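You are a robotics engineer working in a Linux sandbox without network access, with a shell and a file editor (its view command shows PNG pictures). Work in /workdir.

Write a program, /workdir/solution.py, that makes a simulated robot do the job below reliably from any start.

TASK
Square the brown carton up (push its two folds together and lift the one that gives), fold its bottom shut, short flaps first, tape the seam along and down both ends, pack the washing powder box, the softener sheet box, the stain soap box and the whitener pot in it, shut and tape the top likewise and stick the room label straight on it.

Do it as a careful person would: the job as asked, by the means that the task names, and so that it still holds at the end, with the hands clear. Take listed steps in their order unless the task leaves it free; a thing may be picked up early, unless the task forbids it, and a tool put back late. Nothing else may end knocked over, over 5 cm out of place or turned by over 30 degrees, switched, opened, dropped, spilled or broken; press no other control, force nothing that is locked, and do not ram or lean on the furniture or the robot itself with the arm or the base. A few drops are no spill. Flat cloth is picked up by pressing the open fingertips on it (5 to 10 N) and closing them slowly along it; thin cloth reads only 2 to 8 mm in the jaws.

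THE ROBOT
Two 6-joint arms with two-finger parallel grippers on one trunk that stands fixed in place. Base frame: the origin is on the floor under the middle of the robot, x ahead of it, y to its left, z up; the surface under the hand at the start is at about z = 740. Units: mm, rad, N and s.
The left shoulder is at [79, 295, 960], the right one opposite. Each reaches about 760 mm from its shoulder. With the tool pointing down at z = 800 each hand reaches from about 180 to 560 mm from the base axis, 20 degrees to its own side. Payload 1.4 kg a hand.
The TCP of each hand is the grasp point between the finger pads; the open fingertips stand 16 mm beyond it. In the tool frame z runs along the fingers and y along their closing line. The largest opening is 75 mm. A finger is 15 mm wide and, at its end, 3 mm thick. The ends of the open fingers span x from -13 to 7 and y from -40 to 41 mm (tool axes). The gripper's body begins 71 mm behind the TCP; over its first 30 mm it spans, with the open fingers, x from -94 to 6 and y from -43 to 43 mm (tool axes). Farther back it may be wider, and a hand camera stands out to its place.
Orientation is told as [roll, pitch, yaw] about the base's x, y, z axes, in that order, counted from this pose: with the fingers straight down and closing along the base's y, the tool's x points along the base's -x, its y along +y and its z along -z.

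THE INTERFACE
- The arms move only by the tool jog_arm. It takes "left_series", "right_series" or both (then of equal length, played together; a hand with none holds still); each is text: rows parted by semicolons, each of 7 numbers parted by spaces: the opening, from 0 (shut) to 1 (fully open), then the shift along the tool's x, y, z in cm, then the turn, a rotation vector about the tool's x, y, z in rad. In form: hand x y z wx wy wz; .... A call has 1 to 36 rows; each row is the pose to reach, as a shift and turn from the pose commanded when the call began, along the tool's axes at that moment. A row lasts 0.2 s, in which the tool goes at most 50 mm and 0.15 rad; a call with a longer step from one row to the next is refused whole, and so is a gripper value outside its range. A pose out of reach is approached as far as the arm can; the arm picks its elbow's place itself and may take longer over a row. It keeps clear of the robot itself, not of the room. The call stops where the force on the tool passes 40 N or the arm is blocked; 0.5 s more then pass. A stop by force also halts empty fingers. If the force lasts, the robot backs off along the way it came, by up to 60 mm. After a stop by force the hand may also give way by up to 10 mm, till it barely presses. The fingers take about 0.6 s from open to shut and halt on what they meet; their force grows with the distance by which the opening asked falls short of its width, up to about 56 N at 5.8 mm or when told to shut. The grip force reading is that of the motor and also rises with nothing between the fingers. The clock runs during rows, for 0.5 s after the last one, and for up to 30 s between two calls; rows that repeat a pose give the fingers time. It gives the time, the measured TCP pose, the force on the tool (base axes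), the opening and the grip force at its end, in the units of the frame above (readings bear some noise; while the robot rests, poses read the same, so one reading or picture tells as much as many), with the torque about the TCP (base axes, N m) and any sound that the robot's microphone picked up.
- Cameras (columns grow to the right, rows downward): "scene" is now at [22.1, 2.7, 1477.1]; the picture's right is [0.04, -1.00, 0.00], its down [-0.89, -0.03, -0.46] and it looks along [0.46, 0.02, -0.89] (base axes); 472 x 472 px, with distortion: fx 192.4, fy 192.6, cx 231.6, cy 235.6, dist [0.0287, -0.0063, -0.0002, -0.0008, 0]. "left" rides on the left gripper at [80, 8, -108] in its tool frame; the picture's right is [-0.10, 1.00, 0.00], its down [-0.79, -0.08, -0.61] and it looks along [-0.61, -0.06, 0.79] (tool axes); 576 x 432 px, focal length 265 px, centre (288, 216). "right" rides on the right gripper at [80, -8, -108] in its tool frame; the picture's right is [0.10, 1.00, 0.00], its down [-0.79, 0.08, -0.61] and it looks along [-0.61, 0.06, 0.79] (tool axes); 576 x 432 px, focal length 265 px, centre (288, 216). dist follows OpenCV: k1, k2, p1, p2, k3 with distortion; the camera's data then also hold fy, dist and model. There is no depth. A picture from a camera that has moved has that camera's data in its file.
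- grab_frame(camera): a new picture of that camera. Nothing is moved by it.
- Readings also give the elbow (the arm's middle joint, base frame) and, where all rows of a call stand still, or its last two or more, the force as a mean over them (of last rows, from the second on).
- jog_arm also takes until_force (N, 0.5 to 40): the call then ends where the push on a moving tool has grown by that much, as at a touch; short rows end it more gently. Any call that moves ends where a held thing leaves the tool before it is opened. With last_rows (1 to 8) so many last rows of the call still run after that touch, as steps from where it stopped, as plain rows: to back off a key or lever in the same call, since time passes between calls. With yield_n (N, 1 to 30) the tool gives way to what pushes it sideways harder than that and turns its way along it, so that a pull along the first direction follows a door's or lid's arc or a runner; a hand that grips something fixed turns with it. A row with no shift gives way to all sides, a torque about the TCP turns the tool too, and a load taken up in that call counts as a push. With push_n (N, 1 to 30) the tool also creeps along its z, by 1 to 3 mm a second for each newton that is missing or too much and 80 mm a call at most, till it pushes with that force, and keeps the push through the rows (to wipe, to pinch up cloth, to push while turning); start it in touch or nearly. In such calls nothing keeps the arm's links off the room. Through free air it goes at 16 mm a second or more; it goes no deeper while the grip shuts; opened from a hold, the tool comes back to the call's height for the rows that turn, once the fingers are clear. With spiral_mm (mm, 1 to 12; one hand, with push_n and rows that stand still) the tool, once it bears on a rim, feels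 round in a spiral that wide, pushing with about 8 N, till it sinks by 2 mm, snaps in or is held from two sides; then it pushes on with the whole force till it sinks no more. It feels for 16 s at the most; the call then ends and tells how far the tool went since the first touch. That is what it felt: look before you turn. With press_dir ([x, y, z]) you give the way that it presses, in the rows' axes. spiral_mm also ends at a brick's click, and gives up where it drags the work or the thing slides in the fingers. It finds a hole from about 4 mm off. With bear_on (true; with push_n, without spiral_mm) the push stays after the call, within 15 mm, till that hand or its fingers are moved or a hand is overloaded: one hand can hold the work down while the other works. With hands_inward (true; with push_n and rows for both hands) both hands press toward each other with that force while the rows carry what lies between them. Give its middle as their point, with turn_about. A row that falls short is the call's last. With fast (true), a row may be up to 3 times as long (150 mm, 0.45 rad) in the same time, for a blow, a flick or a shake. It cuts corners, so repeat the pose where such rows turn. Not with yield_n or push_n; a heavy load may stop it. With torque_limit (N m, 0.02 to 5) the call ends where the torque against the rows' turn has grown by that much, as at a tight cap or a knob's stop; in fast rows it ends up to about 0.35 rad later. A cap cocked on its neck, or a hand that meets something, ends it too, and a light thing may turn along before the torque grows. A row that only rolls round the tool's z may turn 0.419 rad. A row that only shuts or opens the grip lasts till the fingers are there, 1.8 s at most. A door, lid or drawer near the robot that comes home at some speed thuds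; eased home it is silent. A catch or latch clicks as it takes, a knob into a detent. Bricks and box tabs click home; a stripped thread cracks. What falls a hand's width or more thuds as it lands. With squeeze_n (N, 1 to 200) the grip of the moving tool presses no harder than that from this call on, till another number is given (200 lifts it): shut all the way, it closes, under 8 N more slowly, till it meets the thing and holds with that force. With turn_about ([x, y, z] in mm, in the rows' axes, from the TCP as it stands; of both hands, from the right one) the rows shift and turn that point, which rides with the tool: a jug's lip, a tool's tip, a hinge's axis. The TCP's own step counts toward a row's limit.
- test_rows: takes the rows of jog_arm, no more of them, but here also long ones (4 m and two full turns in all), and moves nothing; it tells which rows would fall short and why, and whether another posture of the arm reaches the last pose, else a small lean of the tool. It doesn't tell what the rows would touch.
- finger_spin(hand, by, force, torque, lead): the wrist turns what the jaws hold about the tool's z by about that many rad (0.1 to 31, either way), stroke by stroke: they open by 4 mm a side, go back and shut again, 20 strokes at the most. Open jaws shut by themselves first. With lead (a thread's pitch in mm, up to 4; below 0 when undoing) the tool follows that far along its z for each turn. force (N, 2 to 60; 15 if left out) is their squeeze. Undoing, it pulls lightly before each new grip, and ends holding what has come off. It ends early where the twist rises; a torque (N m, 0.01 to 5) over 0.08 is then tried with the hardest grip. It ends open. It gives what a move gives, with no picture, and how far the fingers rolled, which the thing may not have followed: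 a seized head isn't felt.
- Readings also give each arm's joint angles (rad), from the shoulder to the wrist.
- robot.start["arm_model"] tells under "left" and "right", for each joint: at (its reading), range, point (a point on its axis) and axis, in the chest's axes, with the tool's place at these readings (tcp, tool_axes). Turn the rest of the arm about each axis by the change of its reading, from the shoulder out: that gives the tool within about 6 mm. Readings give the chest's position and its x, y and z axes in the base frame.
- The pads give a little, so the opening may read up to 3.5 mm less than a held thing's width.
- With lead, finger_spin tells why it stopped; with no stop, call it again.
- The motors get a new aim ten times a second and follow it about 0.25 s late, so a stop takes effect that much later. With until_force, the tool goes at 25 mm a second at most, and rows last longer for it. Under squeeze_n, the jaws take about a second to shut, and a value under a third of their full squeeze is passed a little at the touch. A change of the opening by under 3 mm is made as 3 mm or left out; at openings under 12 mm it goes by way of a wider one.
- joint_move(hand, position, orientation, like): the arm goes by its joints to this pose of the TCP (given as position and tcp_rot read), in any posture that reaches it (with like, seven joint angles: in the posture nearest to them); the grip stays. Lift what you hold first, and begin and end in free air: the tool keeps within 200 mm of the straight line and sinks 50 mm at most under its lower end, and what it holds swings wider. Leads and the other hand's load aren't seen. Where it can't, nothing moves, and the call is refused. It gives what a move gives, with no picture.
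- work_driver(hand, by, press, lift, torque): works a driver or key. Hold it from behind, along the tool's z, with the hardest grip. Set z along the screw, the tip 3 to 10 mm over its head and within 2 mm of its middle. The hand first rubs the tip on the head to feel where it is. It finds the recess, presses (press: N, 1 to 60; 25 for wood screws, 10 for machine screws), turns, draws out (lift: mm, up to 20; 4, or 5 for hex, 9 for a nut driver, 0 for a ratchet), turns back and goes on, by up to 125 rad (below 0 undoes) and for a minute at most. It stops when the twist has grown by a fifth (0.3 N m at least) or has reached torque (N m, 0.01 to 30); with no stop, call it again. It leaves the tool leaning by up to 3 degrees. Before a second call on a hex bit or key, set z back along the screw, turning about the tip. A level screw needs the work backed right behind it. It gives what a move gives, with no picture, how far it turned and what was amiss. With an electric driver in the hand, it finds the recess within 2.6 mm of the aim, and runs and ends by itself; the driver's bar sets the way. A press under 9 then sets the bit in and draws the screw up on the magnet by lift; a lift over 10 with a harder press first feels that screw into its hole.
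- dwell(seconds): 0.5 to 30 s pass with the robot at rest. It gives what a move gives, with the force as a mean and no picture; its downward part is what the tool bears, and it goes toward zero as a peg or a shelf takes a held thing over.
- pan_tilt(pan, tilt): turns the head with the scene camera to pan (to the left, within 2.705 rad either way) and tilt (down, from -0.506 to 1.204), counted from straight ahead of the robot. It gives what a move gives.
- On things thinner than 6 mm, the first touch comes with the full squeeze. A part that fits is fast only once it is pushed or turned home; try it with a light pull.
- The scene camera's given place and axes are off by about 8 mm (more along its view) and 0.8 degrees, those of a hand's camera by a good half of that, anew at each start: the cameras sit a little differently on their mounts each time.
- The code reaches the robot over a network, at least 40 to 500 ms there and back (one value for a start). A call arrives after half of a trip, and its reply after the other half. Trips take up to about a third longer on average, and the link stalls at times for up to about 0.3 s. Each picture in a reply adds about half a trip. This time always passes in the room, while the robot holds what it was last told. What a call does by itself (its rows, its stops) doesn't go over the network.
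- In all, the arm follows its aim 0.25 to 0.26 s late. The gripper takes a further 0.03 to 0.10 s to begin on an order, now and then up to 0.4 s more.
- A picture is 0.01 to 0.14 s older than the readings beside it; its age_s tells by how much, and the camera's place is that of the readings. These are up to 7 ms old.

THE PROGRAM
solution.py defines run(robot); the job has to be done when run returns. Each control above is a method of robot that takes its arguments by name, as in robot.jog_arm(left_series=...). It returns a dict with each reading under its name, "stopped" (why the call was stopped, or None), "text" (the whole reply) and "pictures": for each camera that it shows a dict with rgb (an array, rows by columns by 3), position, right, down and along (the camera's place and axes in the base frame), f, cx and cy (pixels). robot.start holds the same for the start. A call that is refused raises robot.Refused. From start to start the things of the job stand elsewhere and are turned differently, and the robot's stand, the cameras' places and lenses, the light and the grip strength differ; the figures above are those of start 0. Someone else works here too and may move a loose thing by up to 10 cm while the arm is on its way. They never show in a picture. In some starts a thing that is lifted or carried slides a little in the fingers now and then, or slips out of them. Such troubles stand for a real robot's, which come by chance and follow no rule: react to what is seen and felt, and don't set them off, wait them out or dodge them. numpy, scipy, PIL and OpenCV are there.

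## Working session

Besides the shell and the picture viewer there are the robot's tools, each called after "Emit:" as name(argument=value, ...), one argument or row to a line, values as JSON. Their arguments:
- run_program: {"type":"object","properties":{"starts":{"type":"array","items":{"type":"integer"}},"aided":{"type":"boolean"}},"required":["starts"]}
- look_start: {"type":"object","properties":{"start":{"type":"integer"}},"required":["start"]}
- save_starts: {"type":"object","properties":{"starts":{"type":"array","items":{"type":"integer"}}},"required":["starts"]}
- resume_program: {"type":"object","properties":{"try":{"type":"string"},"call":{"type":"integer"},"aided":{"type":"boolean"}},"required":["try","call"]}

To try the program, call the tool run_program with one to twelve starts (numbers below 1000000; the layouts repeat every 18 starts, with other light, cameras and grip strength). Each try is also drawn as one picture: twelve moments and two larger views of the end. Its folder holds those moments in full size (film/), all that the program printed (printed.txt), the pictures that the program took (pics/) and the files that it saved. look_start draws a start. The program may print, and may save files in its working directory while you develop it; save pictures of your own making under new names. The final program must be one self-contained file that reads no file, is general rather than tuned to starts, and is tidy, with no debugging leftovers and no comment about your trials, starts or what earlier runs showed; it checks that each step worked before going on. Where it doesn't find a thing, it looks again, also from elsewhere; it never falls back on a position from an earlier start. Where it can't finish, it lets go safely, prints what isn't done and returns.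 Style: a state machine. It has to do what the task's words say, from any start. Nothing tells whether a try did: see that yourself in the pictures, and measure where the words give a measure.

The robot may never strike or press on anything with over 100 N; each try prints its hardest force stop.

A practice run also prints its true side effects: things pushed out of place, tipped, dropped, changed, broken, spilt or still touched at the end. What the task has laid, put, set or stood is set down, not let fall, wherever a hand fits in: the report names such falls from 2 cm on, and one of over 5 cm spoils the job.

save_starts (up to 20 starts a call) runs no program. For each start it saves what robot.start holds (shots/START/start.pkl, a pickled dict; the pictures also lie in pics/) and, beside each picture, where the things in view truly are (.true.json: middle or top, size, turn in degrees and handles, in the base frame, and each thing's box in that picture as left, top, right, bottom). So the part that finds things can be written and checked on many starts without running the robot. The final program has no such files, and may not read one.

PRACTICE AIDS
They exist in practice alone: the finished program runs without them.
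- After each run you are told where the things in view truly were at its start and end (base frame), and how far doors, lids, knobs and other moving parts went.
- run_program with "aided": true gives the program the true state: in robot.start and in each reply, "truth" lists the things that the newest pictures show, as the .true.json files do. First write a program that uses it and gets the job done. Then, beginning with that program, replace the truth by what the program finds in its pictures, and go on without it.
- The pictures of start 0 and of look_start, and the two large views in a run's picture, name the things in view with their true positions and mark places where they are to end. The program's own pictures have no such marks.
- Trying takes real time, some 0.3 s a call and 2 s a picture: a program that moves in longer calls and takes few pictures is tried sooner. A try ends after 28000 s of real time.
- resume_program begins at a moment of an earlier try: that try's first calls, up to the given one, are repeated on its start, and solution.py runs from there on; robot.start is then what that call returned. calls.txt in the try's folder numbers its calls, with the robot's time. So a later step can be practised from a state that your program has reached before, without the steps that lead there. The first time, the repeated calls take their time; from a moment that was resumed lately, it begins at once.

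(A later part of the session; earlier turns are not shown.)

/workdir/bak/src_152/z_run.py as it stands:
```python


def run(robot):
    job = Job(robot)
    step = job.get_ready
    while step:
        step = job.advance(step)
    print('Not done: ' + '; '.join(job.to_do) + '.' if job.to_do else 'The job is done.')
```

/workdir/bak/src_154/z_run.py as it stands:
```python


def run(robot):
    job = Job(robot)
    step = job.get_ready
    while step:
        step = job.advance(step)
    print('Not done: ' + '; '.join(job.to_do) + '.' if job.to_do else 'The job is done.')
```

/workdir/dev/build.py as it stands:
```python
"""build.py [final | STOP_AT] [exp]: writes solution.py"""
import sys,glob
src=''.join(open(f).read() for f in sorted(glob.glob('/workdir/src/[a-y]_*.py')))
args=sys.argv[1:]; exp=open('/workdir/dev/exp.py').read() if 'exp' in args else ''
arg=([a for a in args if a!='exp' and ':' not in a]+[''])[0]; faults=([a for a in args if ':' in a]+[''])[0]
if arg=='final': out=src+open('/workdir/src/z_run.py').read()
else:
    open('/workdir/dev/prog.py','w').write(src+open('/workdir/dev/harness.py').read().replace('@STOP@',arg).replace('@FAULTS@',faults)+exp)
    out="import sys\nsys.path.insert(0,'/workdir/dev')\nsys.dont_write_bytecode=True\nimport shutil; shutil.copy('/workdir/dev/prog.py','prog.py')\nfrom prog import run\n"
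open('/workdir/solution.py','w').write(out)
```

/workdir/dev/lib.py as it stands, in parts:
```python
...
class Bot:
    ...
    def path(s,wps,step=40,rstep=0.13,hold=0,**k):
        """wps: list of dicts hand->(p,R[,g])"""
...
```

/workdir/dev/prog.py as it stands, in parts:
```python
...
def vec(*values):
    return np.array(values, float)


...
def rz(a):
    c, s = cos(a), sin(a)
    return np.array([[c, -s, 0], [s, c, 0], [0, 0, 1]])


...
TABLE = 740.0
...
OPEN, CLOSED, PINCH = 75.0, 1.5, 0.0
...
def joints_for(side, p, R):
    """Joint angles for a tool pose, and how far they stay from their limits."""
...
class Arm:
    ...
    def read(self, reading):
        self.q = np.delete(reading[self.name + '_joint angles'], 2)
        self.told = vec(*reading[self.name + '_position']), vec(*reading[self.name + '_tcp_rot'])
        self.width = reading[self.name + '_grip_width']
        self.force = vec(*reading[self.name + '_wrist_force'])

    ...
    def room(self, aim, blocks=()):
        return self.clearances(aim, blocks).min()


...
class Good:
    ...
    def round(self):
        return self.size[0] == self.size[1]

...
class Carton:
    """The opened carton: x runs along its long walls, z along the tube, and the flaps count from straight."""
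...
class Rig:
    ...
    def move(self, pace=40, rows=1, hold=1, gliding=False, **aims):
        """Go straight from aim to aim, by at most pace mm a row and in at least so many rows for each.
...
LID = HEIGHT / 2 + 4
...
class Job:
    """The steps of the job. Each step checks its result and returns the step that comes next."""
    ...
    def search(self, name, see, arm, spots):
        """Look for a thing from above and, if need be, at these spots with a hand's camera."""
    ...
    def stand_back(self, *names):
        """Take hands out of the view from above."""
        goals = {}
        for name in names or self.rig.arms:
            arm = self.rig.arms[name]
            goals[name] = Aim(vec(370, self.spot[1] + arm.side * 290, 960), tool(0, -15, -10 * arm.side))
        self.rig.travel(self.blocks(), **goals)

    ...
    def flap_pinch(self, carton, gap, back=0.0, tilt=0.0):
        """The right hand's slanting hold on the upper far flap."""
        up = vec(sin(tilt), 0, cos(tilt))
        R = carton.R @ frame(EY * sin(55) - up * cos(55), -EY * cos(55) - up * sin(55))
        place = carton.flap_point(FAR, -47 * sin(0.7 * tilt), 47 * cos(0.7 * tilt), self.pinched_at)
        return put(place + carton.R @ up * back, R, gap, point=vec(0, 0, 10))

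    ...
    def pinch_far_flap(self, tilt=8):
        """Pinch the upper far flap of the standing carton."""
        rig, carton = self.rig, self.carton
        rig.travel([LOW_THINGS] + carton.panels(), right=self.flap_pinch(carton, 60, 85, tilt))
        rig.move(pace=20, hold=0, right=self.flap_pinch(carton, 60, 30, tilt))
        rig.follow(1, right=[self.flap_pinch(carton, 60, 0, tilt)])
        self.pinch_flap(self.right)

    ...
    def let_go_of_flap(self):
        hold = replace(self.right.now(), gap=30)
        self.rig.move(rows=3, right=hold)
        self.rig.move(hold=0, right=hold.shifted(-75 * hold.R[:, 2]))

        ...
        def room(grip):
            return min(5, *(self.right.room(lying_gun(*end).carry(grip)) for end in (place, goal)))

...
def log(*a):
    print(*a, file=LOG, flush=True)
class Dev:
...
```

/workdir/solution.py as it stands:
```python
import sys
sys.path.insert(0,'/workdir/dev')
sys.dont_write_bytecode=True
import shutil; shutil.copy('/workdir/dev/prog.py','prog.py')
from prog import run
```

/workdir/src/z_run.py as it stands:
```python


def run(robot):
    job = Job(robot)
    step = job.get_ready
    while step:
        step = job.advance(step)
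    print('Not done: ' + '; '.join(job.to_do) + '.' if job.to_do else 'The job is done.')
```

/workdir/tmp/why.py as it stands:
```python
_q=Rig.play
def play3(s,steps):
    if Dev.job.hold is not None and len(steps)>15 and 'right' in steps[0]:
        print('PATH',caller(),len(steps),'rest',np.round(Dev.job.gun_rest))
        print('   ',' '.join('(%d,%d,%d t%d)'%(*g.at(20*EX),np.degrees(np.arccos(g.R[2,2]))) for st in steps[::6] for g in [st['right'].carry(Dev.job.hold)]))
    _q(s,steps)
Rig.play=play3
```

```bash
cd /workdir && cat dev/harness.py
```

```text
# ================================================================ practice harness
import glob, os, pickle, sys, time, traceback
np.set_printoptions(precision=1, suppress=True, linewidth=220)
DRY = bool(os.environ.get('DRY'))
STOP_AT = os.environ.get('STOP_AT') or '@STOP@'
LOG = None
def log(*a):
    print(*a, file=LOG, flush=True)
class Dev:
    loud = not os.environ.get('FROM')
    plays = 0; n = 0; truth = []; pics = 0; job = None; clock = 0; reply = None; step = ''; data = []
def T(name):
    for t in Dev.truth:
        if t['name'] in (name, 'brown carton ' + name): return t
def carton_text():
    o = []; head = ''
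    for t in Dev.truth:
        n = t['name']
        if n.startswith('brown carton ') and 'now' in t:
            k = ''.join(w[0] if w != 'bottom' else 'B' for w in n.split()[2:]); v = t['now']
            if k == 'bw': k, v = 'lw', 180 - v
            if k == 'rw': k = 'lw'
            if abs(v) > 2.5 and not any(x.startswith(k + '=') for x in o): o.append('%s=%d' % (k, v))
    f, b, l, r = T('brown carton'), T('back wall'), T('left wall'), T('right wall')
    if f and b: head = 'mid(%d,%d,%d)' % tuple((vec(*f['centre']) + vec(*b['centre'])) / 2)
    elif l and r: head = 'mid(%d,%d,%d)' % tuple((vec(*l['centre']) + vec(*r['centre'])) / 2)
    else: head = ' '.join('%s(%d,%d,%d)' % (k, *t['centre']) for k, t in zip('FBLR', (f, b, l, r)) if t)
    if f: head += ' y%d t%d' % (f['yaw'], f['tilt'])
    if Dev.job and 'label' in Dev.step:
        o = ['%s%s y%d t%d %s' % (t['name'][:6], ints(vec(*t['centre'])), t['yaw'], t.get('tilt', 0), ints(t.get('foot_top_z', []))) for t in Dev.truth if t['name'] == 'room label']
    if Dev.job and Dev.step in ('pick_good', 'shift_good'): return goods_text()
    return head + ' ' + ' '.join(sorted(o))
def true_gun(model):
    t = T('red tape gun')
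    if not t or 'handles' not in t: return None
    from scipy.optimize import least_squares
    c, h = vec(*t['centre']), vec(*t['handles'][0])
    def f(w):
        R = from_rotvec(w) @ model.R
        return np.r_[c + R @ vec(-93, -17.5, 0) - h, 2 * (np.degrees(np.arccos(np.clip(R[2, 2], -1, 1))) - t['tilt']), w * 3]
    return Aim(c, from_rotvec(least_squares(f, np.zeros(3)).x) @ model.R)
def ints(v): return str(np.round(v).astype(int).tolist()).replace(' ', '')
def pushed(arm, point):
    places, axes, p, R = chain(arm.side, arm.q + arm.offset); now = Aim(p, R)
    tau = STIFFNESS * (joints_for(arm.side, *arm.sent)[0] - arm.q - arm.friction * arm.way) - (axes * np.cross(now.at(arm.weight_at) - places, arm.weight * UP)).sum(1) / 1000
    J = np.cross(axes, now.at(point) - places) / 1000; w = 1 / (STIFFNESS * arm.friction)
    return np.linalg.lstsq(np.vstack([J * w[:, None], np.eye(3) / 10]), np.r_[tau * w, 0, 0, 0], rcond=None)[0]
def gun_text():
    job = Dev.job; arm = job.right; g = arm.now().carry(job.hold); t = true_gun(g); C = job.carton; a = arm.aim.carry(job.hold)
    loc = lambda p: (p - C.centre) @ C.R - LID * UP
    s = 'G%s b%.0f roll%.0f f%s' % (ints(job.roller_now()), np.degrees(np.arctan2(-g.R[2, 0], g.R[2, 1])), -np.degrees(np.arcsin((t or g).R[2, 2])), ints(pushed(arm, job.hold.at(ROLLER)) @ C.R))
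    if t: s += ' true%s' % ints(loc(t.at(ROLLER)))
    return s
def caller():
    for f in traceback.extract_stack()[::-1]:
        if f.name in vars(Job) and f.name not in ('steer',) and not f.name.startswith('_'): return '%s:%d' % (f.name[:9], f.lineno)
    return 'exp'
_call = Rig.call
def call(self, control, **a):
    r = _call(self, control, **a); Dev.n += 1
    if 'truth' in r: Dev.truth = r['truth']
    if 'left_position' in r: Dev.reply = {k: v for k, v in r.items() if k not in ('pictures', 'truth')}; Dev.clock = r.get('clock', 0)
    extra = [l[:140] for l in r['text'].split('\n') if not l.startswith(('stops so far', 'clock', 'left_', 'right_', 'left joints', 'right joints', 'chest', 'head'))]
    if control == 'jog_arm' and not DRY: Dev.pending = True
    Dev.last = control, [h for h in self.arms if h + '_series' in a], extra
    if control != 'jog_arm' and control != 'grab_frame' and not DRY: log(Dev.n, caller(), control, a.get('camera', ''), carton_text() if control == 'dwell' else '')
    elif extra and not DRY: log('  #', Dev.n, extra)
    return r
Rig.call = call
_play = Rig.play
FAULTS = [f.split(':') for f in (os.environ.get('FAULTS') or '@FAULTS@').split(',') if ':' in f]
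def play(self, steps):
    Dev.plays += 1
    for f in FAULTS:
        if f[0] == Dev.step and int(f[1]) == Dev.plays: FAULTS.remove(f); raise Trouble('injected')
    if DRY: dry_check(self, steps)
    try: _play(self, steps)
    finally:
        if not DRY:
            for h in steps[0]:
                a = self.arms[h]; Dev.data.append((Dev.n, caller(), h, joints_for(a.side, *a.sent)[0], a.q.copy(), a.way.copy(), a.friction.copy(), a.aim.load.copy(), a.weight, a.force.copy(), len(steps)))
        if not DRY and not caller().startswith(('calibrate', 'park', 'stand_bac')):
            o = []
            for h in steps[0]:
                arm = self.arms[h]; n, a = arm.now(), arm.aim
                o.append('%s%s e%s r%.0f w%.0f F%.0f' % (h[0], np.round(n.at(TIP)).astype(int).tolist(), np.round(n.at(TIP) - a.at(TIP)).astype(int).tolist(), np.degrees(norm(to_rotvec(n.R @ a.R.T))), arm.width, norm(arm.force)))
            if Dev.job.hold is not None and 'right' in steps[0]: o[-1 if list(steps[0])[-1] == 'right' else 0] = gun_text()
            log(Dev.n, caller(), *[x.replace(', ', ',') for x in o], carton_text())
Rig.play = play
def dry_check(rig, steps):
    job = Dev.job; o = []
    for h in steps[0]:
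        arm = rig.arms[h]; m = [joints_for(arm.side, s[h].p, s[h].R)[1] for s in steps]; r = [min((b.distance(B[:, :3]) - B[:, 3]).min() for b in rig.fixed) for B in (arm.balls(s[h]) for s in steps)]
        if min(m) < .06: i = int(np.argmin(m)); o.append('%s ik %.2f@%d/%d %s' % (h[0], min(m), i, len(m), np.round(joints_for(arm.side, steps[i][h].p, steps[i][h].R)[0], 2).tolist()))
        if min(r) < 10:
            a = steps[int(np.argmin(r))][h]; L = arm.link_balls(a)[3:]
            D = np.array([[b.distance(P).min() for P in arm.hand_parts(a)][:6] + [999] * (not len(arm.carried)) + [(b.distance(L[:, :3]) - L[:, 3]).min()] for b in rig.fixed]); i, j = np.unravel_index(D.argmin(), D.shape)
            o.append('%s room %d %s-%s' % (h[0], min(r), 'ffbwcgl'[j], 'PMB'[i]))
        ghost = copy.copy(arm); ghost.carried = arm.carried[:0]; C = [Aim(*ghost.command(s[h]), s[h].gap) for s in steps]
        r = [(PLATFORM.distance(B[:, :3]) - B[:, 3]).min() for B in map(ghost.balls, C)]
        if min(r) < 14: o.append('%s cmd %d' % (h[0], min(r)))
        if job.carton and os.environ.get('BOX'):
            r = [min((b.distance(B[:, :3]) - B[:, 3]).min() for b in job.carton.panels()[6:]) for B in (arm.balls(s[h]) for s in steps)]
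            if min(r) < 10: o.append('%s box %d' % (h[0], min(r)))
    cur = {h: a.aim for h, a in rig.arms.items()}
    aa = min(ball_gap(*(rig.arms[h].balls({**cur, **s}[h]) for h in cur)) for s in steps[::2] + steps[-1:])
    if aa < 55: o.append('arms %d' % aa)
    if o and Dev.loud: print('   ', caller(), '; '.join(o))
_snap = Rig.snap
def snap(self, camera):
    v = _snap(self, camera)
    if not DRY:
        w = copy.copy(v); w.rgb = v.rgb.astype(np.uint8)
        pickle.dump((w, Dev.truth, {h: a.now() for h, a in self.arms.items()}, Dev.job.carton, Dev.job.hold), open('view_%03d_%s.pkl' % (Dev.n, camera), 'wb'))
    return v
Rig.snap = snap
_plan = Rig.plan
def plan(self, goals, blocks):
    r = _plan(self, goals, blocks)
    if r[0] < 0: (print if DRY else log)('    plan', caller(), list(goals), 'spare %.0f' % r[0])
    return r
Rig.plan = plan
_fit = fit_outlines
def fit_outlines(scene, guess, *a, **k):
    if DRY: return Fit(np.array(guess, float), 100, 100)
    f = _fit(scene, guess, *a, **k); Dev.pics += 1; ims = []
    for view, faces, _ in scene(f.x)[:3]:
        im = cv2.resize(view.rgb[..., ::-1].astype(np.uint8), None, fx=2, fy=2, interpolation=cv2.INTER_CUBIC); P = view.project(np.vstack(faces)) * 2 + .5
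        for q in faces: cv2.polylines(im, [np.int32((view.project(q) * 2 + .5) * 8)], True, (0, 255, 0), 1, cv2.LINE_AA, 3)
        c = np.clip((P.min(0) + P.max(0)) / 2, 0, im.shape[1::-1]); r = int(np.clip(np.ptp(P, axis=0).max() / 2 + 40, 110, 500))
        ims.append(cv2.resize(cv2.getRectSubPix(im, (2 * r, 2 * r), tuple(map(float, c))), (400, 400), interpolation=cv2.INTER_AREA))
    cv2.imwrite('fit_%03d_%02d_%s.jpg' % (Dev.n, Dev.pics, caller().split(':')[0]), np.hstack(ims))
    log('   fit', caller(), f.x[:33], f.matched, '/', f.expected, carton_text()); return f
_see = Job.see_carton
def see_carton(self, *a, **k):
    c, f = _see(self, *a, **k)
    if not DRY: log('   seen', c.centre, 'yaw %.1f corner %.1f' % (heading(c.R[:, 1]) - 90, c.corner), ints(c.upper), goods_text() if self.packed else '')
    return c, f
Job.see_carton = see_carton
def goods_text(): return ' '.join('%s%s%s' % (t['name'][:4], ints(vec(*t['centre'])), 'y%dt%d' % (t['yaw'], t.get('tilt', 0))) for t in Dev.truth if t['name'] in [g.name for g in GOODS])
_sg = Job.see_good
def see_good(self, view, good):
    x = _sg(self, view, good); t = T(good.name); log('   good', good.name[:4], x, t and (t['centre'], t['yaw'])); return x
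Job.see_good = see_good
def signature(r): return np.r_[r['clock'], r['left_joint angles'], r['right_joint angles']]
def run(robot):
    global LOG
    LOG = open('log.txt', 'w'); job = Dev.job = Job(robot); name = 'get_ready'; Dev.truth = robot.start.get('truth', [])
    if robot.start.get('clock', 0) > 1:
        sig = signature(robot.start); found = []
        for f in glob.glob('/workdir/runs/*/ck_*.sig'):
            s = np.loadtxt(f); found.append((abs(s - sig)[1:].max() + abs(s - sig)[0] / 100, -os.path.getmtime(f), f))
        d, _, f = min(found); print('resume', f[14:], round(d, 3))
        name, Dev.n, state, rig = pickle.load(open(f[:-4] + '.pkl', 'rb')); rig['robot'] = robot
        job.rig.__dict__.update(rig); state = {k: v for k, v in state.items() if k in vars(job)}; job.__dict__.update(state); [(a.read(robot.start), a.__dict__.setdefault('extra', np.zeros(3)), a.__dict__.setdefault('taken_at', a.aim if len(a.carried) else None), setattr(a, 'work_point', TIP if a.__dict__.get('work_point') is None else a.work_point)) for a in job.rig.arms.values()]; job.left, job.right = job.rig.left, job.rig.right
        if isinstance(job.rig.heard, list): job.rig.heard = Counter(); name = {'tape_seam': 'tape_far_end'}.get(name, name)
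    if job.goods_middle is None and job.packed: job.goods_middle = vec(545, 275)
    if isinstance(job.resume, str): job.resume = getattr(job, job.resume)
    step = getattr(job, {'shut_top': 'hold_far_flap', 'fold_long_top_flaps': 'fold_right_top_flap'}.get(name, name)); t0 = time.time(); marks = []
    while step and step.__name__ != STOP_AT:
        Dev.plays = 0; Dev.step = step.__name__; Dev.loud |= step.__name__ == os.environ.get('FROM')
        log('==', Dev.n, step.__name__, 'clock %.0f' % Dev.clock); marks.append('%s@%d' % (step.__name__, Dev.n))
        try: step = job.advance(step) if hasattr(job, 'advance') else step()
        except Trouble as t: print('TROUBLE', Dev.n, step.__name__, t, carton_text()); log('TROUBLE', t); break
        if step and Dev.reply and not DRY:
            f = 'ck_%03d_%s' % (Dev.n, step.__name__); np.savetxt(f + '.sig', signature(Dev.reply))
            pickle.dump((step.__name__, Dev.n, {k: v for k, v in vars(job).items() if k not in ('rig', 'left', 'right', 'brace', 'sightings', 'resume')} | {'resume': job.resume and job.resume.__name__} | {'sightings': job.sightings if len(job.sightings) < 2 else [0, 0]}, {k: v for k, v in vars(job.rig).items() if k != 'robot'}), open(f + '.pkl', 'wb'))
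    if not DRY: pickle.dump(Dev.data, open('data.pkl', 'wb'))
    open('marks.txt', 'w').write(' '.join(marks)); print(' '.join(marks if DRY else marks[-2:]), 'end@%d' % Dev.n, 'clock %.0f real %.0f' % (Dev.clock, time.time() - t0), carton_text(), 'TODO %d' % len(job.to_do))
```

```bash
cd /workdir && cp dev/exp.py dev/exp_flip.py && cat > dev/exp.py <<'E'

_bend = Job.bend_near_flap_out
def bend_near_flap_out(self):
    if getattr(Dev, 'moved', 0): return _bend(self)
    Dev.moved = 1
    self.let_go_of_flap(); self.pinch_far_flap(-10)
    self.carton = replace(self.carton, centre=vec(468, -10, TABLE + LID), R=rz(-3))
    print('room', self.right.room(self.flap_pinch(self.carton, PINCH, 0, -10)), self.right.room(self.flap_pinch(self.carton, PINCH, 0, 8)))
    self.rig.move(pace=10, right=self.flap_pinch(self.carton, PINCH, 0, -10))
    self.rig.move(rows=3, right=self.flap_pinch(self.carton, 60, 0, -10))
    self.rig.move(right=self.flap_pinch(self.carton, 60, 85, -10))
    self.stand_back()
    return self.check_turn
Job.bend_near_flap_out = bend_near_flap_out
E
python dev/build.py exp pick_good
```

```text
(no output)
```

Emit:
resume_program(
  try="153_start87",
  call=311,
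  aided=true,
)

```text
start 87: the program ran to its end; ended at 630 s after 42 calls; force stops 0; side effects: none; picture: runs/161_start87/film.png
truly, at the start (base frame, mm): brown carton middle [435.0, -13.0, 742.0], turned -88.0 degrees; washing powder box middle [415.0, 300.0, 760.0], turned -87.0 degrees; brown carton inside top [393.0, -14.0, 818.0], turned -88.0 degrees; softener sheet box middle [500.0, 305.0, 757.0], turned -87.0 degrees; stain soap box middle [588.0, 353.0, 757.0], turned -87.0 degrees; whitener pot middle [593.0, 267.0, 764.0], turned -87.0 degrees; room label middle [624.0, -381.0, 815.0], turned -94.0 degrees; brown carton front bottom flap middle [349.0, -16.0, 742.0], turned to 0.0 degrees (shut 90.0, open 0.0); brown carton back bottom flap middle [355.0, -166.0, 751.0], turned to 0.0 degrees (shut 90.0, open 0.0); brown carton left bottom flap middle [352.0, 19.0, 748.0], turned to 0.0 degrees (shut 90.0, open 0.0); brown carton back wall middle [441.0, -162.0, 751.0], turned to 178.0 degrees (shut 90.0, open 0.0); brown carton left wall middle [434.0, 22.0, 748.0], turned to 2.0 degrees (shut 90.0, open 0.0); brown carton front top flap middle [522.0, -9.0, 742.0], turned to 0.0 degrees (shut 90.0, open 0.0); brown carton left top flap middle [516.0, 26.0, 748.0], turned to 0.0 degrees (shut 90.0, open 0.0); brown carton back top flap middle [528.0, -159.0, 751.0], turned to 0.0 degrees (shut 90.0, open 0.0); red tape gun middle [393.0, -385.0, 769.0], turned 8.0 degrees
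truly, at the end (base frame, mm): brown carton middle [436.0, 61.0, 790.0], turned -18.0 degrees; washing powder box middle [415.0, 300.0, 760.0], turned -87.0 degrees; brown carton inside top [413.0, -12.0, 748.0], turned -18.0 degrees; softener sheet box middle [500.0, 305.0, 757.0], turned -87.0 degrees; stain soap box middle [588.0, 353.0, 757.0], turned -87.0 degrees; whitener pot middle [593.0, 267.0, 764.0], turned -87.0 degrees; room label middle [624.0, -381.0, 815.0], turned -94.0 degrees; brown carton left top flap middle [278.0, 29.0, 855.0], turned to -56.9 degrees (shut 90.0, open 0.0); brown carton front top flap middle [436.0, 61.0, 876.0], turned to -0.0 degrees (shut 90.0, open 0.0); brown carton back top flap middle [396.0, -86.0, 876.0], turned to 1.2 degrees (shut 90.0, open 0.0); brown carton left wall middle [309.0, 21.0, 790.0], turned to 87.4 degrees (shut 90.0, open 0.0); brown carton right top flap middle [523.0, -46.0, 872.0], turned to -0.9 degrees (shut 90.0, open 0.0); brown carton back wall middle [396.0, -87.0, 790.0], turned to 92.6 degrees (shut 90.0, open 0.0); red tape gun middle [386.0, -431.0, 769.0], turned 54.0 degrees; brown carton left bottom flap middle [346.0, 11.0, 746.0], turned to 89.9 degrees (shut 90.0, open 0.0); brown carton front bottom flap middle [424.0, 25.0, 742.0], turned to 90.2 degrees (shut 90.0, open 0.0)
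truly, parts that move: brown carton front bottom flap turns from 90 (shut) to 0 (open) degrees: 0 at the start, -12.8 to 90.4 on the way, 90.2 at the end; brown carton back bottom flap turns from 90 (shut) to 0 (open) degrees: 0 at the start, -1.8 to 90.3 on the way, 90.1 at the end; brown carton left bottom flap turns from 90 (shut) to 0 (open) degrees: 0 at the start, -18.6 to 155.9 on the way, 89.9 at the end; brown carton back wall turns from 90 (shut) to 0 (open) degrees: 178 at the start, 45 to 178 on the way, 92.6 at the end; brown carton left wall turns from 90 (shut) to 0 (open) degrees: 2 at the start, 2 to 135 on the way, 87.4 at the end; brown carton front top flap turns from 90 (shut) to 0 (open) degrees: 0 at the start, -1.4 to 4.1 on the way, -0 at the end; brown carton left top flap turns from 90 (shut) to 0 (open) degrees: 0 at the start, -99.7 to 0.2 on the way, -56.9 at the end; brown carton back top flap turns from 90 (shut) to 0 (open) degrees: 0 at the start, 0 to 3.6 on the way, 1.2 at the end
resume 153_start87/ck_311_bend_near_flap_out.sig 0.0
room 112.73424240198267 -43.72308490720542
hold_far_flap@323 bend_near_flap_out@335 end@353 clock 630 real 91 mid(416,-13,790) y-18 t90 fBf=90 lBf=89 ltf=-56 lw=87 TODO 4
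```

```bash
cd /workdir && cut -c1-170 runs/161_start87/log.txt | grep -v taken
```

```text
== 311 bend_near_flap_out clock 0
312 let_go_of:1440 r[525,-25,879] e[-2,0,-3] r0 w30 F4 mid(406,-13,790) y-17 t90 bBf=90 fBf=90 lw=87 rBf=90
313 let_go_of:1441 r[520,-88,923] e[8,-3,-2] r1 w30 F5 mid(406,-13,790) y-17 t90 bBf=90 fBf=90 lw=87 rBf=90
314 pinch_far:1413 r[503,-20,958] e[0,-1,-9] r1 w60 F9 mid(406,-13,790) y-17 t90 bBf=90 fBf=90 lw=87 rBf=90
315 pinch_far:1414 r[508,-25,913] e[-3,-3,0] r1 w60 F3 mid(406,-13,790) y-17 t90 bBf=90 fBf=90 lw=87 rBf=90
316 pinch_far:1415 r[513,-25,883] e[-3,-2,0] r1 w60 F2 mid(406,-13,790) y-17 t90 bBf=90 fBf=90 lw=87 rBf=90
317 pinch_far:1415 r[518,-23,887] e[-1,-1,4] r0 w60 F7 mid(406,-13,790) y-17 t90 bBf=90 fBf=90 lw=87 rBf=90
318 pinch_fla:1419 r[517,-23,887] e[-2,-1,3] r0 w3 F9 mid(406,-8,790) y-19 t90 bBf=90 fBf=90 lw=87 rBf=90 rtf=9
319 bend_near:2725 r[571,10,889] e[-2,0,6] r1 w3 F12 mid(459,0,790) y-6 t90 bBf=90 fBf=90 lw=87 rBf=90 rtf=8
320 bend_near:2726 r[571,10,889] e[-1,0,6] r1 w60 F11 mid(454,0,790) y-6 t90 bBf=90 fBf=90 lw=87 rBf=90
321 bend_near:2727 r[560,10,963] e[3,-1,-4] r1 w60 F4 mid(454,0,790) y-6 t90 fBf=90 lw=87 rBf=90
== 322 check_turn clock 583
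   fit see_carto:1393 [39.4 35.7 -1.1  0. ] 50 / 93 mid(454,0,790) y-6 t90 fBf=90 lw=87
   seen [469.4   0.7 853.3] yaw -4.1 corner 90.0 [0,0,0,0] 
   fit see_carto:1393 [38.  32.3 -6.6  0. ] 46 / 65 mid(454,0,790) y-6 t90 fBf=90 lw=87
   seen [458.   -2.7 792. ] yaw -6.6 corner 90.0 [0,0,0,0] 
== 323 hold_far_flap clock 583
   fit see_carto:1393 [-0.5  1.4  0.6  0. ] 44 / 62 mid(454,0,790) y-6 t90 fBf=90 lw=87
   seen [457.5  -1.3 792. ] yaw -6.0 corner 90.0 [0,0,0,0] 
326 pinch_far:1413 r[546,5,969] e[-1,0,2] r0 w60 F12 mid(454,0,790) y-6 t90 bBf=90 lw=87 rBf=90
327 pinch_far:1414 r[553,2,915] e[-4,-1,2] r1 w60 F3 mid(454,0,790) y-6 t90 bBf=90 fBf=90 lw=87 rBf=90
328 pinch_far:1415 r[558,3,884] e[-4,0,1] r1 w60 F3 mid(454,0,790) y-6 t90 bBf=90 fBf=90 lw=87 rBf=90
329 pinch_far:1415 r[563,3,888] e[-1,1,6] r1 w60 F13 mid(454,0,790) y-6 t90 bBf=90 fBf=90 lw=87 rBf=90
330 pinch_fla:1419 r[562,3,887] e[-2,0,5] r1 w3 F10 mid(452,3,790) y-8 t90 bBf=90 fBf=90 lw=87 rBf=90 rtf=9
331 hold_far_:2091 r[537,-31,889] e[8,3,5] r3 w3 F6 mid(422,-9,792) y-17 t92 bBf=90 fBf=90 lw=87 rBf=90
   fit see_carto:1393 [ 7.8  7.9 -1.9  0. ] 52 / 67 mid(422,-9,792) y-17 t92 bBf=90 fBf=90 lw=87 rBf=90
   seen [427.8 -12.1 792. ] yaw -16.9 corner 90.0 [0,0,0,0] 
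333 look_into:2119 l[335,17,1025] e[-1,0,2] r0 w75 F12 mid(421,-10,792) y-17 t92 bBf=90 lw=87 rBf=89
   fit see_carto:1393 [ 0.4  1.6 -1.   0.   4.2] 89 / 138 mid(421,-10,792) y-17 t92 bBf=90 lw=87 rBf=89
   seen [428.2 -10.6 792. ] yaw -17.9 corner 90.0 [4,0,0,0] 
== 335 bend_near_flap_out clock 599
336 bend_near:2099 l[380,43,946] e[9,-9,1] r3 w1 F11 mid(421,-10,792) y-17 t91 bBf=90 lw=87 rBf=89
337 bend_near:2100 l[358,60,886] e[-7,6,-10] r3 w1 F10 mid(421,-10,792) y-17 t91 lBf=89 lw=87 rBf=89
338 work_agai:1525 r[535,-33,890] e[-1,-1,2] r0 w3 F11 l[343,62,892] e[-2,1,-4] r1 w1 F9 mid(418,-12,791) y-18 t90 lBf=89 lw=87 rBf=89
339 work_agai:1525 r[535,-33,890] e[-1,-1,3] r0 w3 F9 l[323,68,892] e[-5,4,-5] r2 w0 F11 mid(417,-12,792) y-17 t90 lBf=89 ltf=-7 lw=87 rBf=89
340 work_agai:1525 r[534,-33,890] e[-2,-1,2] r0 w3 F11 l[316,68,890] e[1,1,-4] r1 w0 F11 mid(415,-13,791) y-17 t90 lBf=89 ltf=-12 lw=87 rBf=89
341 work_agai:1525 r[534,-33,890] e[-2,-1,2] r0 w3 F9 l[298,73,882] e[-1,1,-1] r1 w0 F10 mid(415,-13,791) y-17 t90 lBf=89 ltf=-32 lw=87 rBf=89
342 work_agai:1525 r[534,-34,890] e[-2,-2,2] r0 w3 F10 l[285,77,867] e[-4,1,1] r1 w1 F8 mid(416,-13,791) y-17 t90 lBf=89 ltf=-52 lw=87 rBf=89
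343 work_agai:1525 r[533,-33,889] e[-3,-1,2] r0 w3 F4 l[281,79,848] e[-6,2,1] r2 w1 F7 mid(416,-13,791) y-17 t90 lBf=89 ltf=-74 lw=87 rBf=89
344 work_agai:1525 r[533,-33,889] e[-3,-1,1] r0 w3 F2 l[280,80,827] e[-8,3,0] r2 w0 F7 mid(416,-13,791) y-17 t90 lBf=89 ltf=-99 lw=87 rBf=89
345 work_agai:1525 r[533,-33,889] e[-3,-1,1] r0 w3 F2 l[281,80,827] e[-9,4,-1] r2 w0 F9 mid(416,-13,791) y-17 t90 lBf=89 ltf=-99 lw=87 rBf=89
346 bend_near:2104 dwell  mid(416,-13,791) y-18 t90 lBf=89 ltf=-99 lw=87 rBf=89
347 bend_near:2105 l[317,66,947] e[2,-2,2] r1 w1 F9 mid(416,-13,790) y-18 t90 bBf=90 ltf=-56 lw=87 rBf=89
348 let_go_of:1440 r[532,-34,887] e[-1,-1,-1] r0 w30 F5 mid(416,-13,790) y-18 t90 bBf=90 ltf=-56 lw=87 rBf=89
349 let_go_of:1441 r[523,-96,929] e[6,-3,-2] r1 w30 F5 mid(416,-13,790) y-18 t90 lBf=89 ltf=-56 lw=87 rBf=89
351 look_into:2119 l[336,18,1023] e[2,0,0] r0 w75 F10 mid(416,-13,790) y-18 t90 fBf=90 lBf=89 ltf=-56 lw=87
   fit see_carto:1393 [-6.1 -0.3 -0.2  0.  -2.1] 68 / 115 mid(416,-13,790) y-18 t90 fBf=90 lBf=89 ltf=-56 lw=87
   seen [419.1 -11.8 792. ] yaw -18.1 corner 90.0 [-57,0,0,0] 
```

```bash
cd /workdir && cat > tmp/r4.py <<'E'
import sys,glob,re; sys.path.insert(0,'dev')
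from prog import *
class J(Job):
    def __init__(s): s.pinched_at=10
j=J(); out=[]
for f in sorted(glob.glob('runs/1[3-5]*/log.txt')):
    L=open(f).read().split('\n')
    for i,l in enumerate(L):
        if 'hold_far_flap' in l and l.startswith('=='):
            s=[x for x in L[i:i+8] if 'seen' in x]
            if not s: continue
            m=re.search(r'\[\s*([-\d.]+)\s+([-\d.]+)\s+([-\d.]+)\s*\] yaw ([-\d.]+)',s[0]); x,y,z,yaw=map(float,m.groups())
            c=Carton(vec(x,y,z),rz(yaw)); a=j.flap_pinch(c,PINCH,0,8)
            out.append((round(150*joints_for(-1,a.p,a.R)[1]),round(x),round(y),round(yaw)))
print(len(out),sorted(out)[:20])
E
python tmp/r4.py
```

```text
48 [(61, 431, -36, -3), (81, 424, -28, -4), (95, 414, -20, -5), (97, 400, -18, -5), (98, 401, -26, -8), (103, 409, -30, -14), (106, 398, -45, -17), (106, 409, -13, -14), (107, 397, -7, -13), (108, 388, -19, -15), (108, 395, -15, -15), (108, 397, -14, -15), (108, 405, -9, -15), (108, 410, -15, -15), (109, 405, -12, -16), (109, 408, -12, -16), (110, 405, -10, -16), (110, 410, -11, -17), (110, 411, -12, -16), (110, 418, -19, -18)]
```

```bash
cd /workdir && python dev/build.py && python dev/dry2.py 3 | tail -1 | cut -c1-400; python dev/build.py final && awk 'length>120' solution.py; grep -n "Dev\.\|open(\|truth" solution.py; python -m pyflakes solution.py 2>&1 | head; wc solution.py; sed -n 9,32p src/e_tape.py; cp solution.py bak/solution_162.py; cp -r src bak/src_162
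```

```text
get_ready@0 survey@5 calibrate@8 survey@33 place_flat@36 calibrate@44 survey@77 slide_gun_aside@80 back_off@87 slide_gun_aside@91 back_off@98 slide_gun_aside@102 back_off@109 slide_gun_aside@113 back_off@120 slide_gun_aside@124 back_off@131 slide_gun_aside@135 back_off@142 slide_gun_aside@146 back_off@153 give_up@157 end@161 clock 388 real 6   TODO 7
python3.13: No module named pyflakes
  2554  14623 125119 solution.py
    def spot_gun(self, view):
        """Where the gun lies on its side in a picture: x, y and yaw, or None. After a fall, that may be either side."""
        guesses = []
        for upturned in {False, self.gun_fell}:
            colour, least, mark = (RED, 1000, HANDLE - 45 * EX) if upturned else (ORANGE, 3000, HUB)
            for points in view.patches(colour, GUN_LEVEL + 24, least)[:3]:
                middle = (points.min(0) + points.max(0)) / 2
                guesses += [(np.r_[(middle - rz(yaw) @ mark)[:2] + (x, y), yaw], upturned)
                            for x, y, yaw in grid((-20, 0, 20), (-20, 0, 20), range(-180, 180, 10))]
        if not guesses:
            return None
        guess, self.gun_upturned = best_overlap(lambda x: gun_scene(view, lying_gun(*x[0]), x[1])[:1], guesses,
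                                                0.2 if self.gun_fell else 0.5)
        place = self.see_gun(view, guess, (15, 15, 8))
        if place is None or not self.gun_fell:
            return place
        gun, handle = lying_gun(*place), grid(range(-140, -45, 10), [-17], [12])
        redness = view.mean_around(view.share(RED), gun.p[None], handle @ gun.R.T, 0.25)[0]
        return place if redness > 0.4 and view.sees(gun.at(HUB - 25 * EY)).all() else None

    def find_gun(self):
        """Where the gun lies. If it has fallen on its wrong side, it is turned over first."""
        for _ in range(4):
            self.park('right')
```

```bash
cd /workdir && python dev/build.py && python dev/dry2.py 3 | grep -v "^    " | head -5 | cut -c1-200; grep -n "gun" dev/dry2.py dev/dry.py 2>/dev/null | cut -c1-260
```

```text
slide_gun_aside: the right hand missed the handle
slide_gun_aside: the right hand missed the handle
slide_gun_aside: the right hand missed the handle
slide_gun_aside: the right hand missed the handle
slide_gun_aside: the right hand missed the handle
```

```bash
cd /workdir && cat dev/dry2.py | cut -c1-240; grep -n "grip_gun" -r dev/*.py | grep -v "prog.py" | cut -c1-260
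```

```text
"""dry2.py start [first step]: geometric dry run; the arms do as told and things are where they are expected"""
import os,sys,pickle,json,glob; os.environ['DRY']='1'; sys.dont_write_bytecode=True; sys.path.insert(0,'/workdir/dev')
import prog; from prog import *
n=sys.argv[1] if len(sys.argv)>1 else '0'
class Fake:
    class Refused(Exception): pass
    def __init__(s): s.start=pickle.load(open(f'/workdir/shots/{n}/start.pkl','rb')); s.t=0
    def __getattr__(s,c):
        def f(**k):
            s.t+=k.get('seconds',.65)+.2*max(k.get(h+'_series','').count(';')+1 for h in ('left','right')); Dev.clock=s.t
            return dict(text='clock',stopped=None,pictures=s.start['pictures'])
        return f
_p=Rig.play
def play(s,steps):
    _p(s,steps)
    for a in s.arms.values(): a.q=joints_for(a.side,a.aim.p,a.aim.R)[0]-a.offset+PLAY*a.way; a.width=a.aim.gap or 2.6
Rig.play=play
rb=Fake(); TR={t['name']:t for f in glob.glob(f'/workdir/shots/{n}/pics/*true.json') for t in json.load(open(f))['things']}
def see_flat(s,v):
    if Dev.step=='place_flat' or getattr(Dev,'placed',0): Dev.placed=1; return vec(400,-60,0)
    c=TR.get('brown carton',dict(centre=[470,-60,0],yaw=-90)); a=c['yaw']+90; return np.r_[(vec(*c['centre'])-75*rz(a)[:,1])[:2],a]
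Job.see_flat=see_flat; Job.map_table=lambda s,v:setattr(s.rig,'fixed',[PLATFORM,MAST,Block(vec(550,-60,740)+ry(40)@vec(40,0,160),ry(40),vec(40,270,170))])
prog.fingertips=lambda v:np.zeros((2,2)); prog.best_overlap=lambda s,c:min(c,key=norm)
if os.path.exists('/workdir/dev/stubs.py'): exec(open('/workdir/dev/stubs.py').read())
if os.environ.get('CK'):
    f=glob.glob('/workdir/runs/'+os.environ['CK']+'*.pkl')[0]; _i=Job.__init__
    def init(s,robot):
        _i(s,robot); name,_,state,rg=pickle.load(open(f,'rb')); rg['robot']=robot; s.rig.__dict__.update(rg); s.__dict__.update(state); s.left,s.right=s.rig.left,s.rig.right
        s.get_ready=getattr(s,name)
    Job.__init__=init
if os.environ.get("WHY"): exec(open("/workdir/tmp/why.py").read())
os.chdir("/tmp"); run(rb)
dev/stubs.py:9:    if s.right.aim.gap==0 and (Dev.job.hold is not None) or s.right.aim.gap==0 and caller().startswith(('grip_gun','drag_gun','take_gun','tape','lay_','hover','roll','press_on','ease','return_g')): s.right.width=22
```

```bash
cd /workdir && sed -i "s/(('grip_gun',/(('close_on_','grip_gun',/" dev/stubs.py && python dev/dry2.py 3 | tail -1 | cut -c1-1200; python dev/build.py final && cmp solution.py bak/solution_162.py && python -c "import ast;ast.parse(open('solution.py').read())"
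```

```text
get_ready@0 survey@5 calibrate@8 survey@33 place_flat@36 calibrate@44 survey@77 slide_gun_aside@80 survey@91 place_flat@94 open_carton@94 take_tube@120 stand_up@125 square_up@127 fold_short_flaps@137 fold_long_flaps@175 take_gun@189 tape_far_end@199 tape_seam@219 tape_near_end@245 lay_gun_down@263 after_taping@269 tip_over@269 check_turn@289 turn_upright@290 bend_near_flap_out@297 pick_good@314 stow_good@325 check_good@334 pick_good@337 stow_good@345 check_good@354 pick_good@357 stow_good@365 check_good@374 pick_good@377 stow_good@385 check_good@394 hold_far_flap@397 fold_short_top_flaps@406 fold_right_top_flap@443 fold_left_top_flap@462 take_gun@476 tape_far_end@486 tape_seam@504 tape_near_end@529 lay_gun_down@544 after_taping@550 return_gun@550 straighten_carton@561 take_label@563 stick_label@576 press_label@595 end@617 clock 1182 real 15   TODO 0
```

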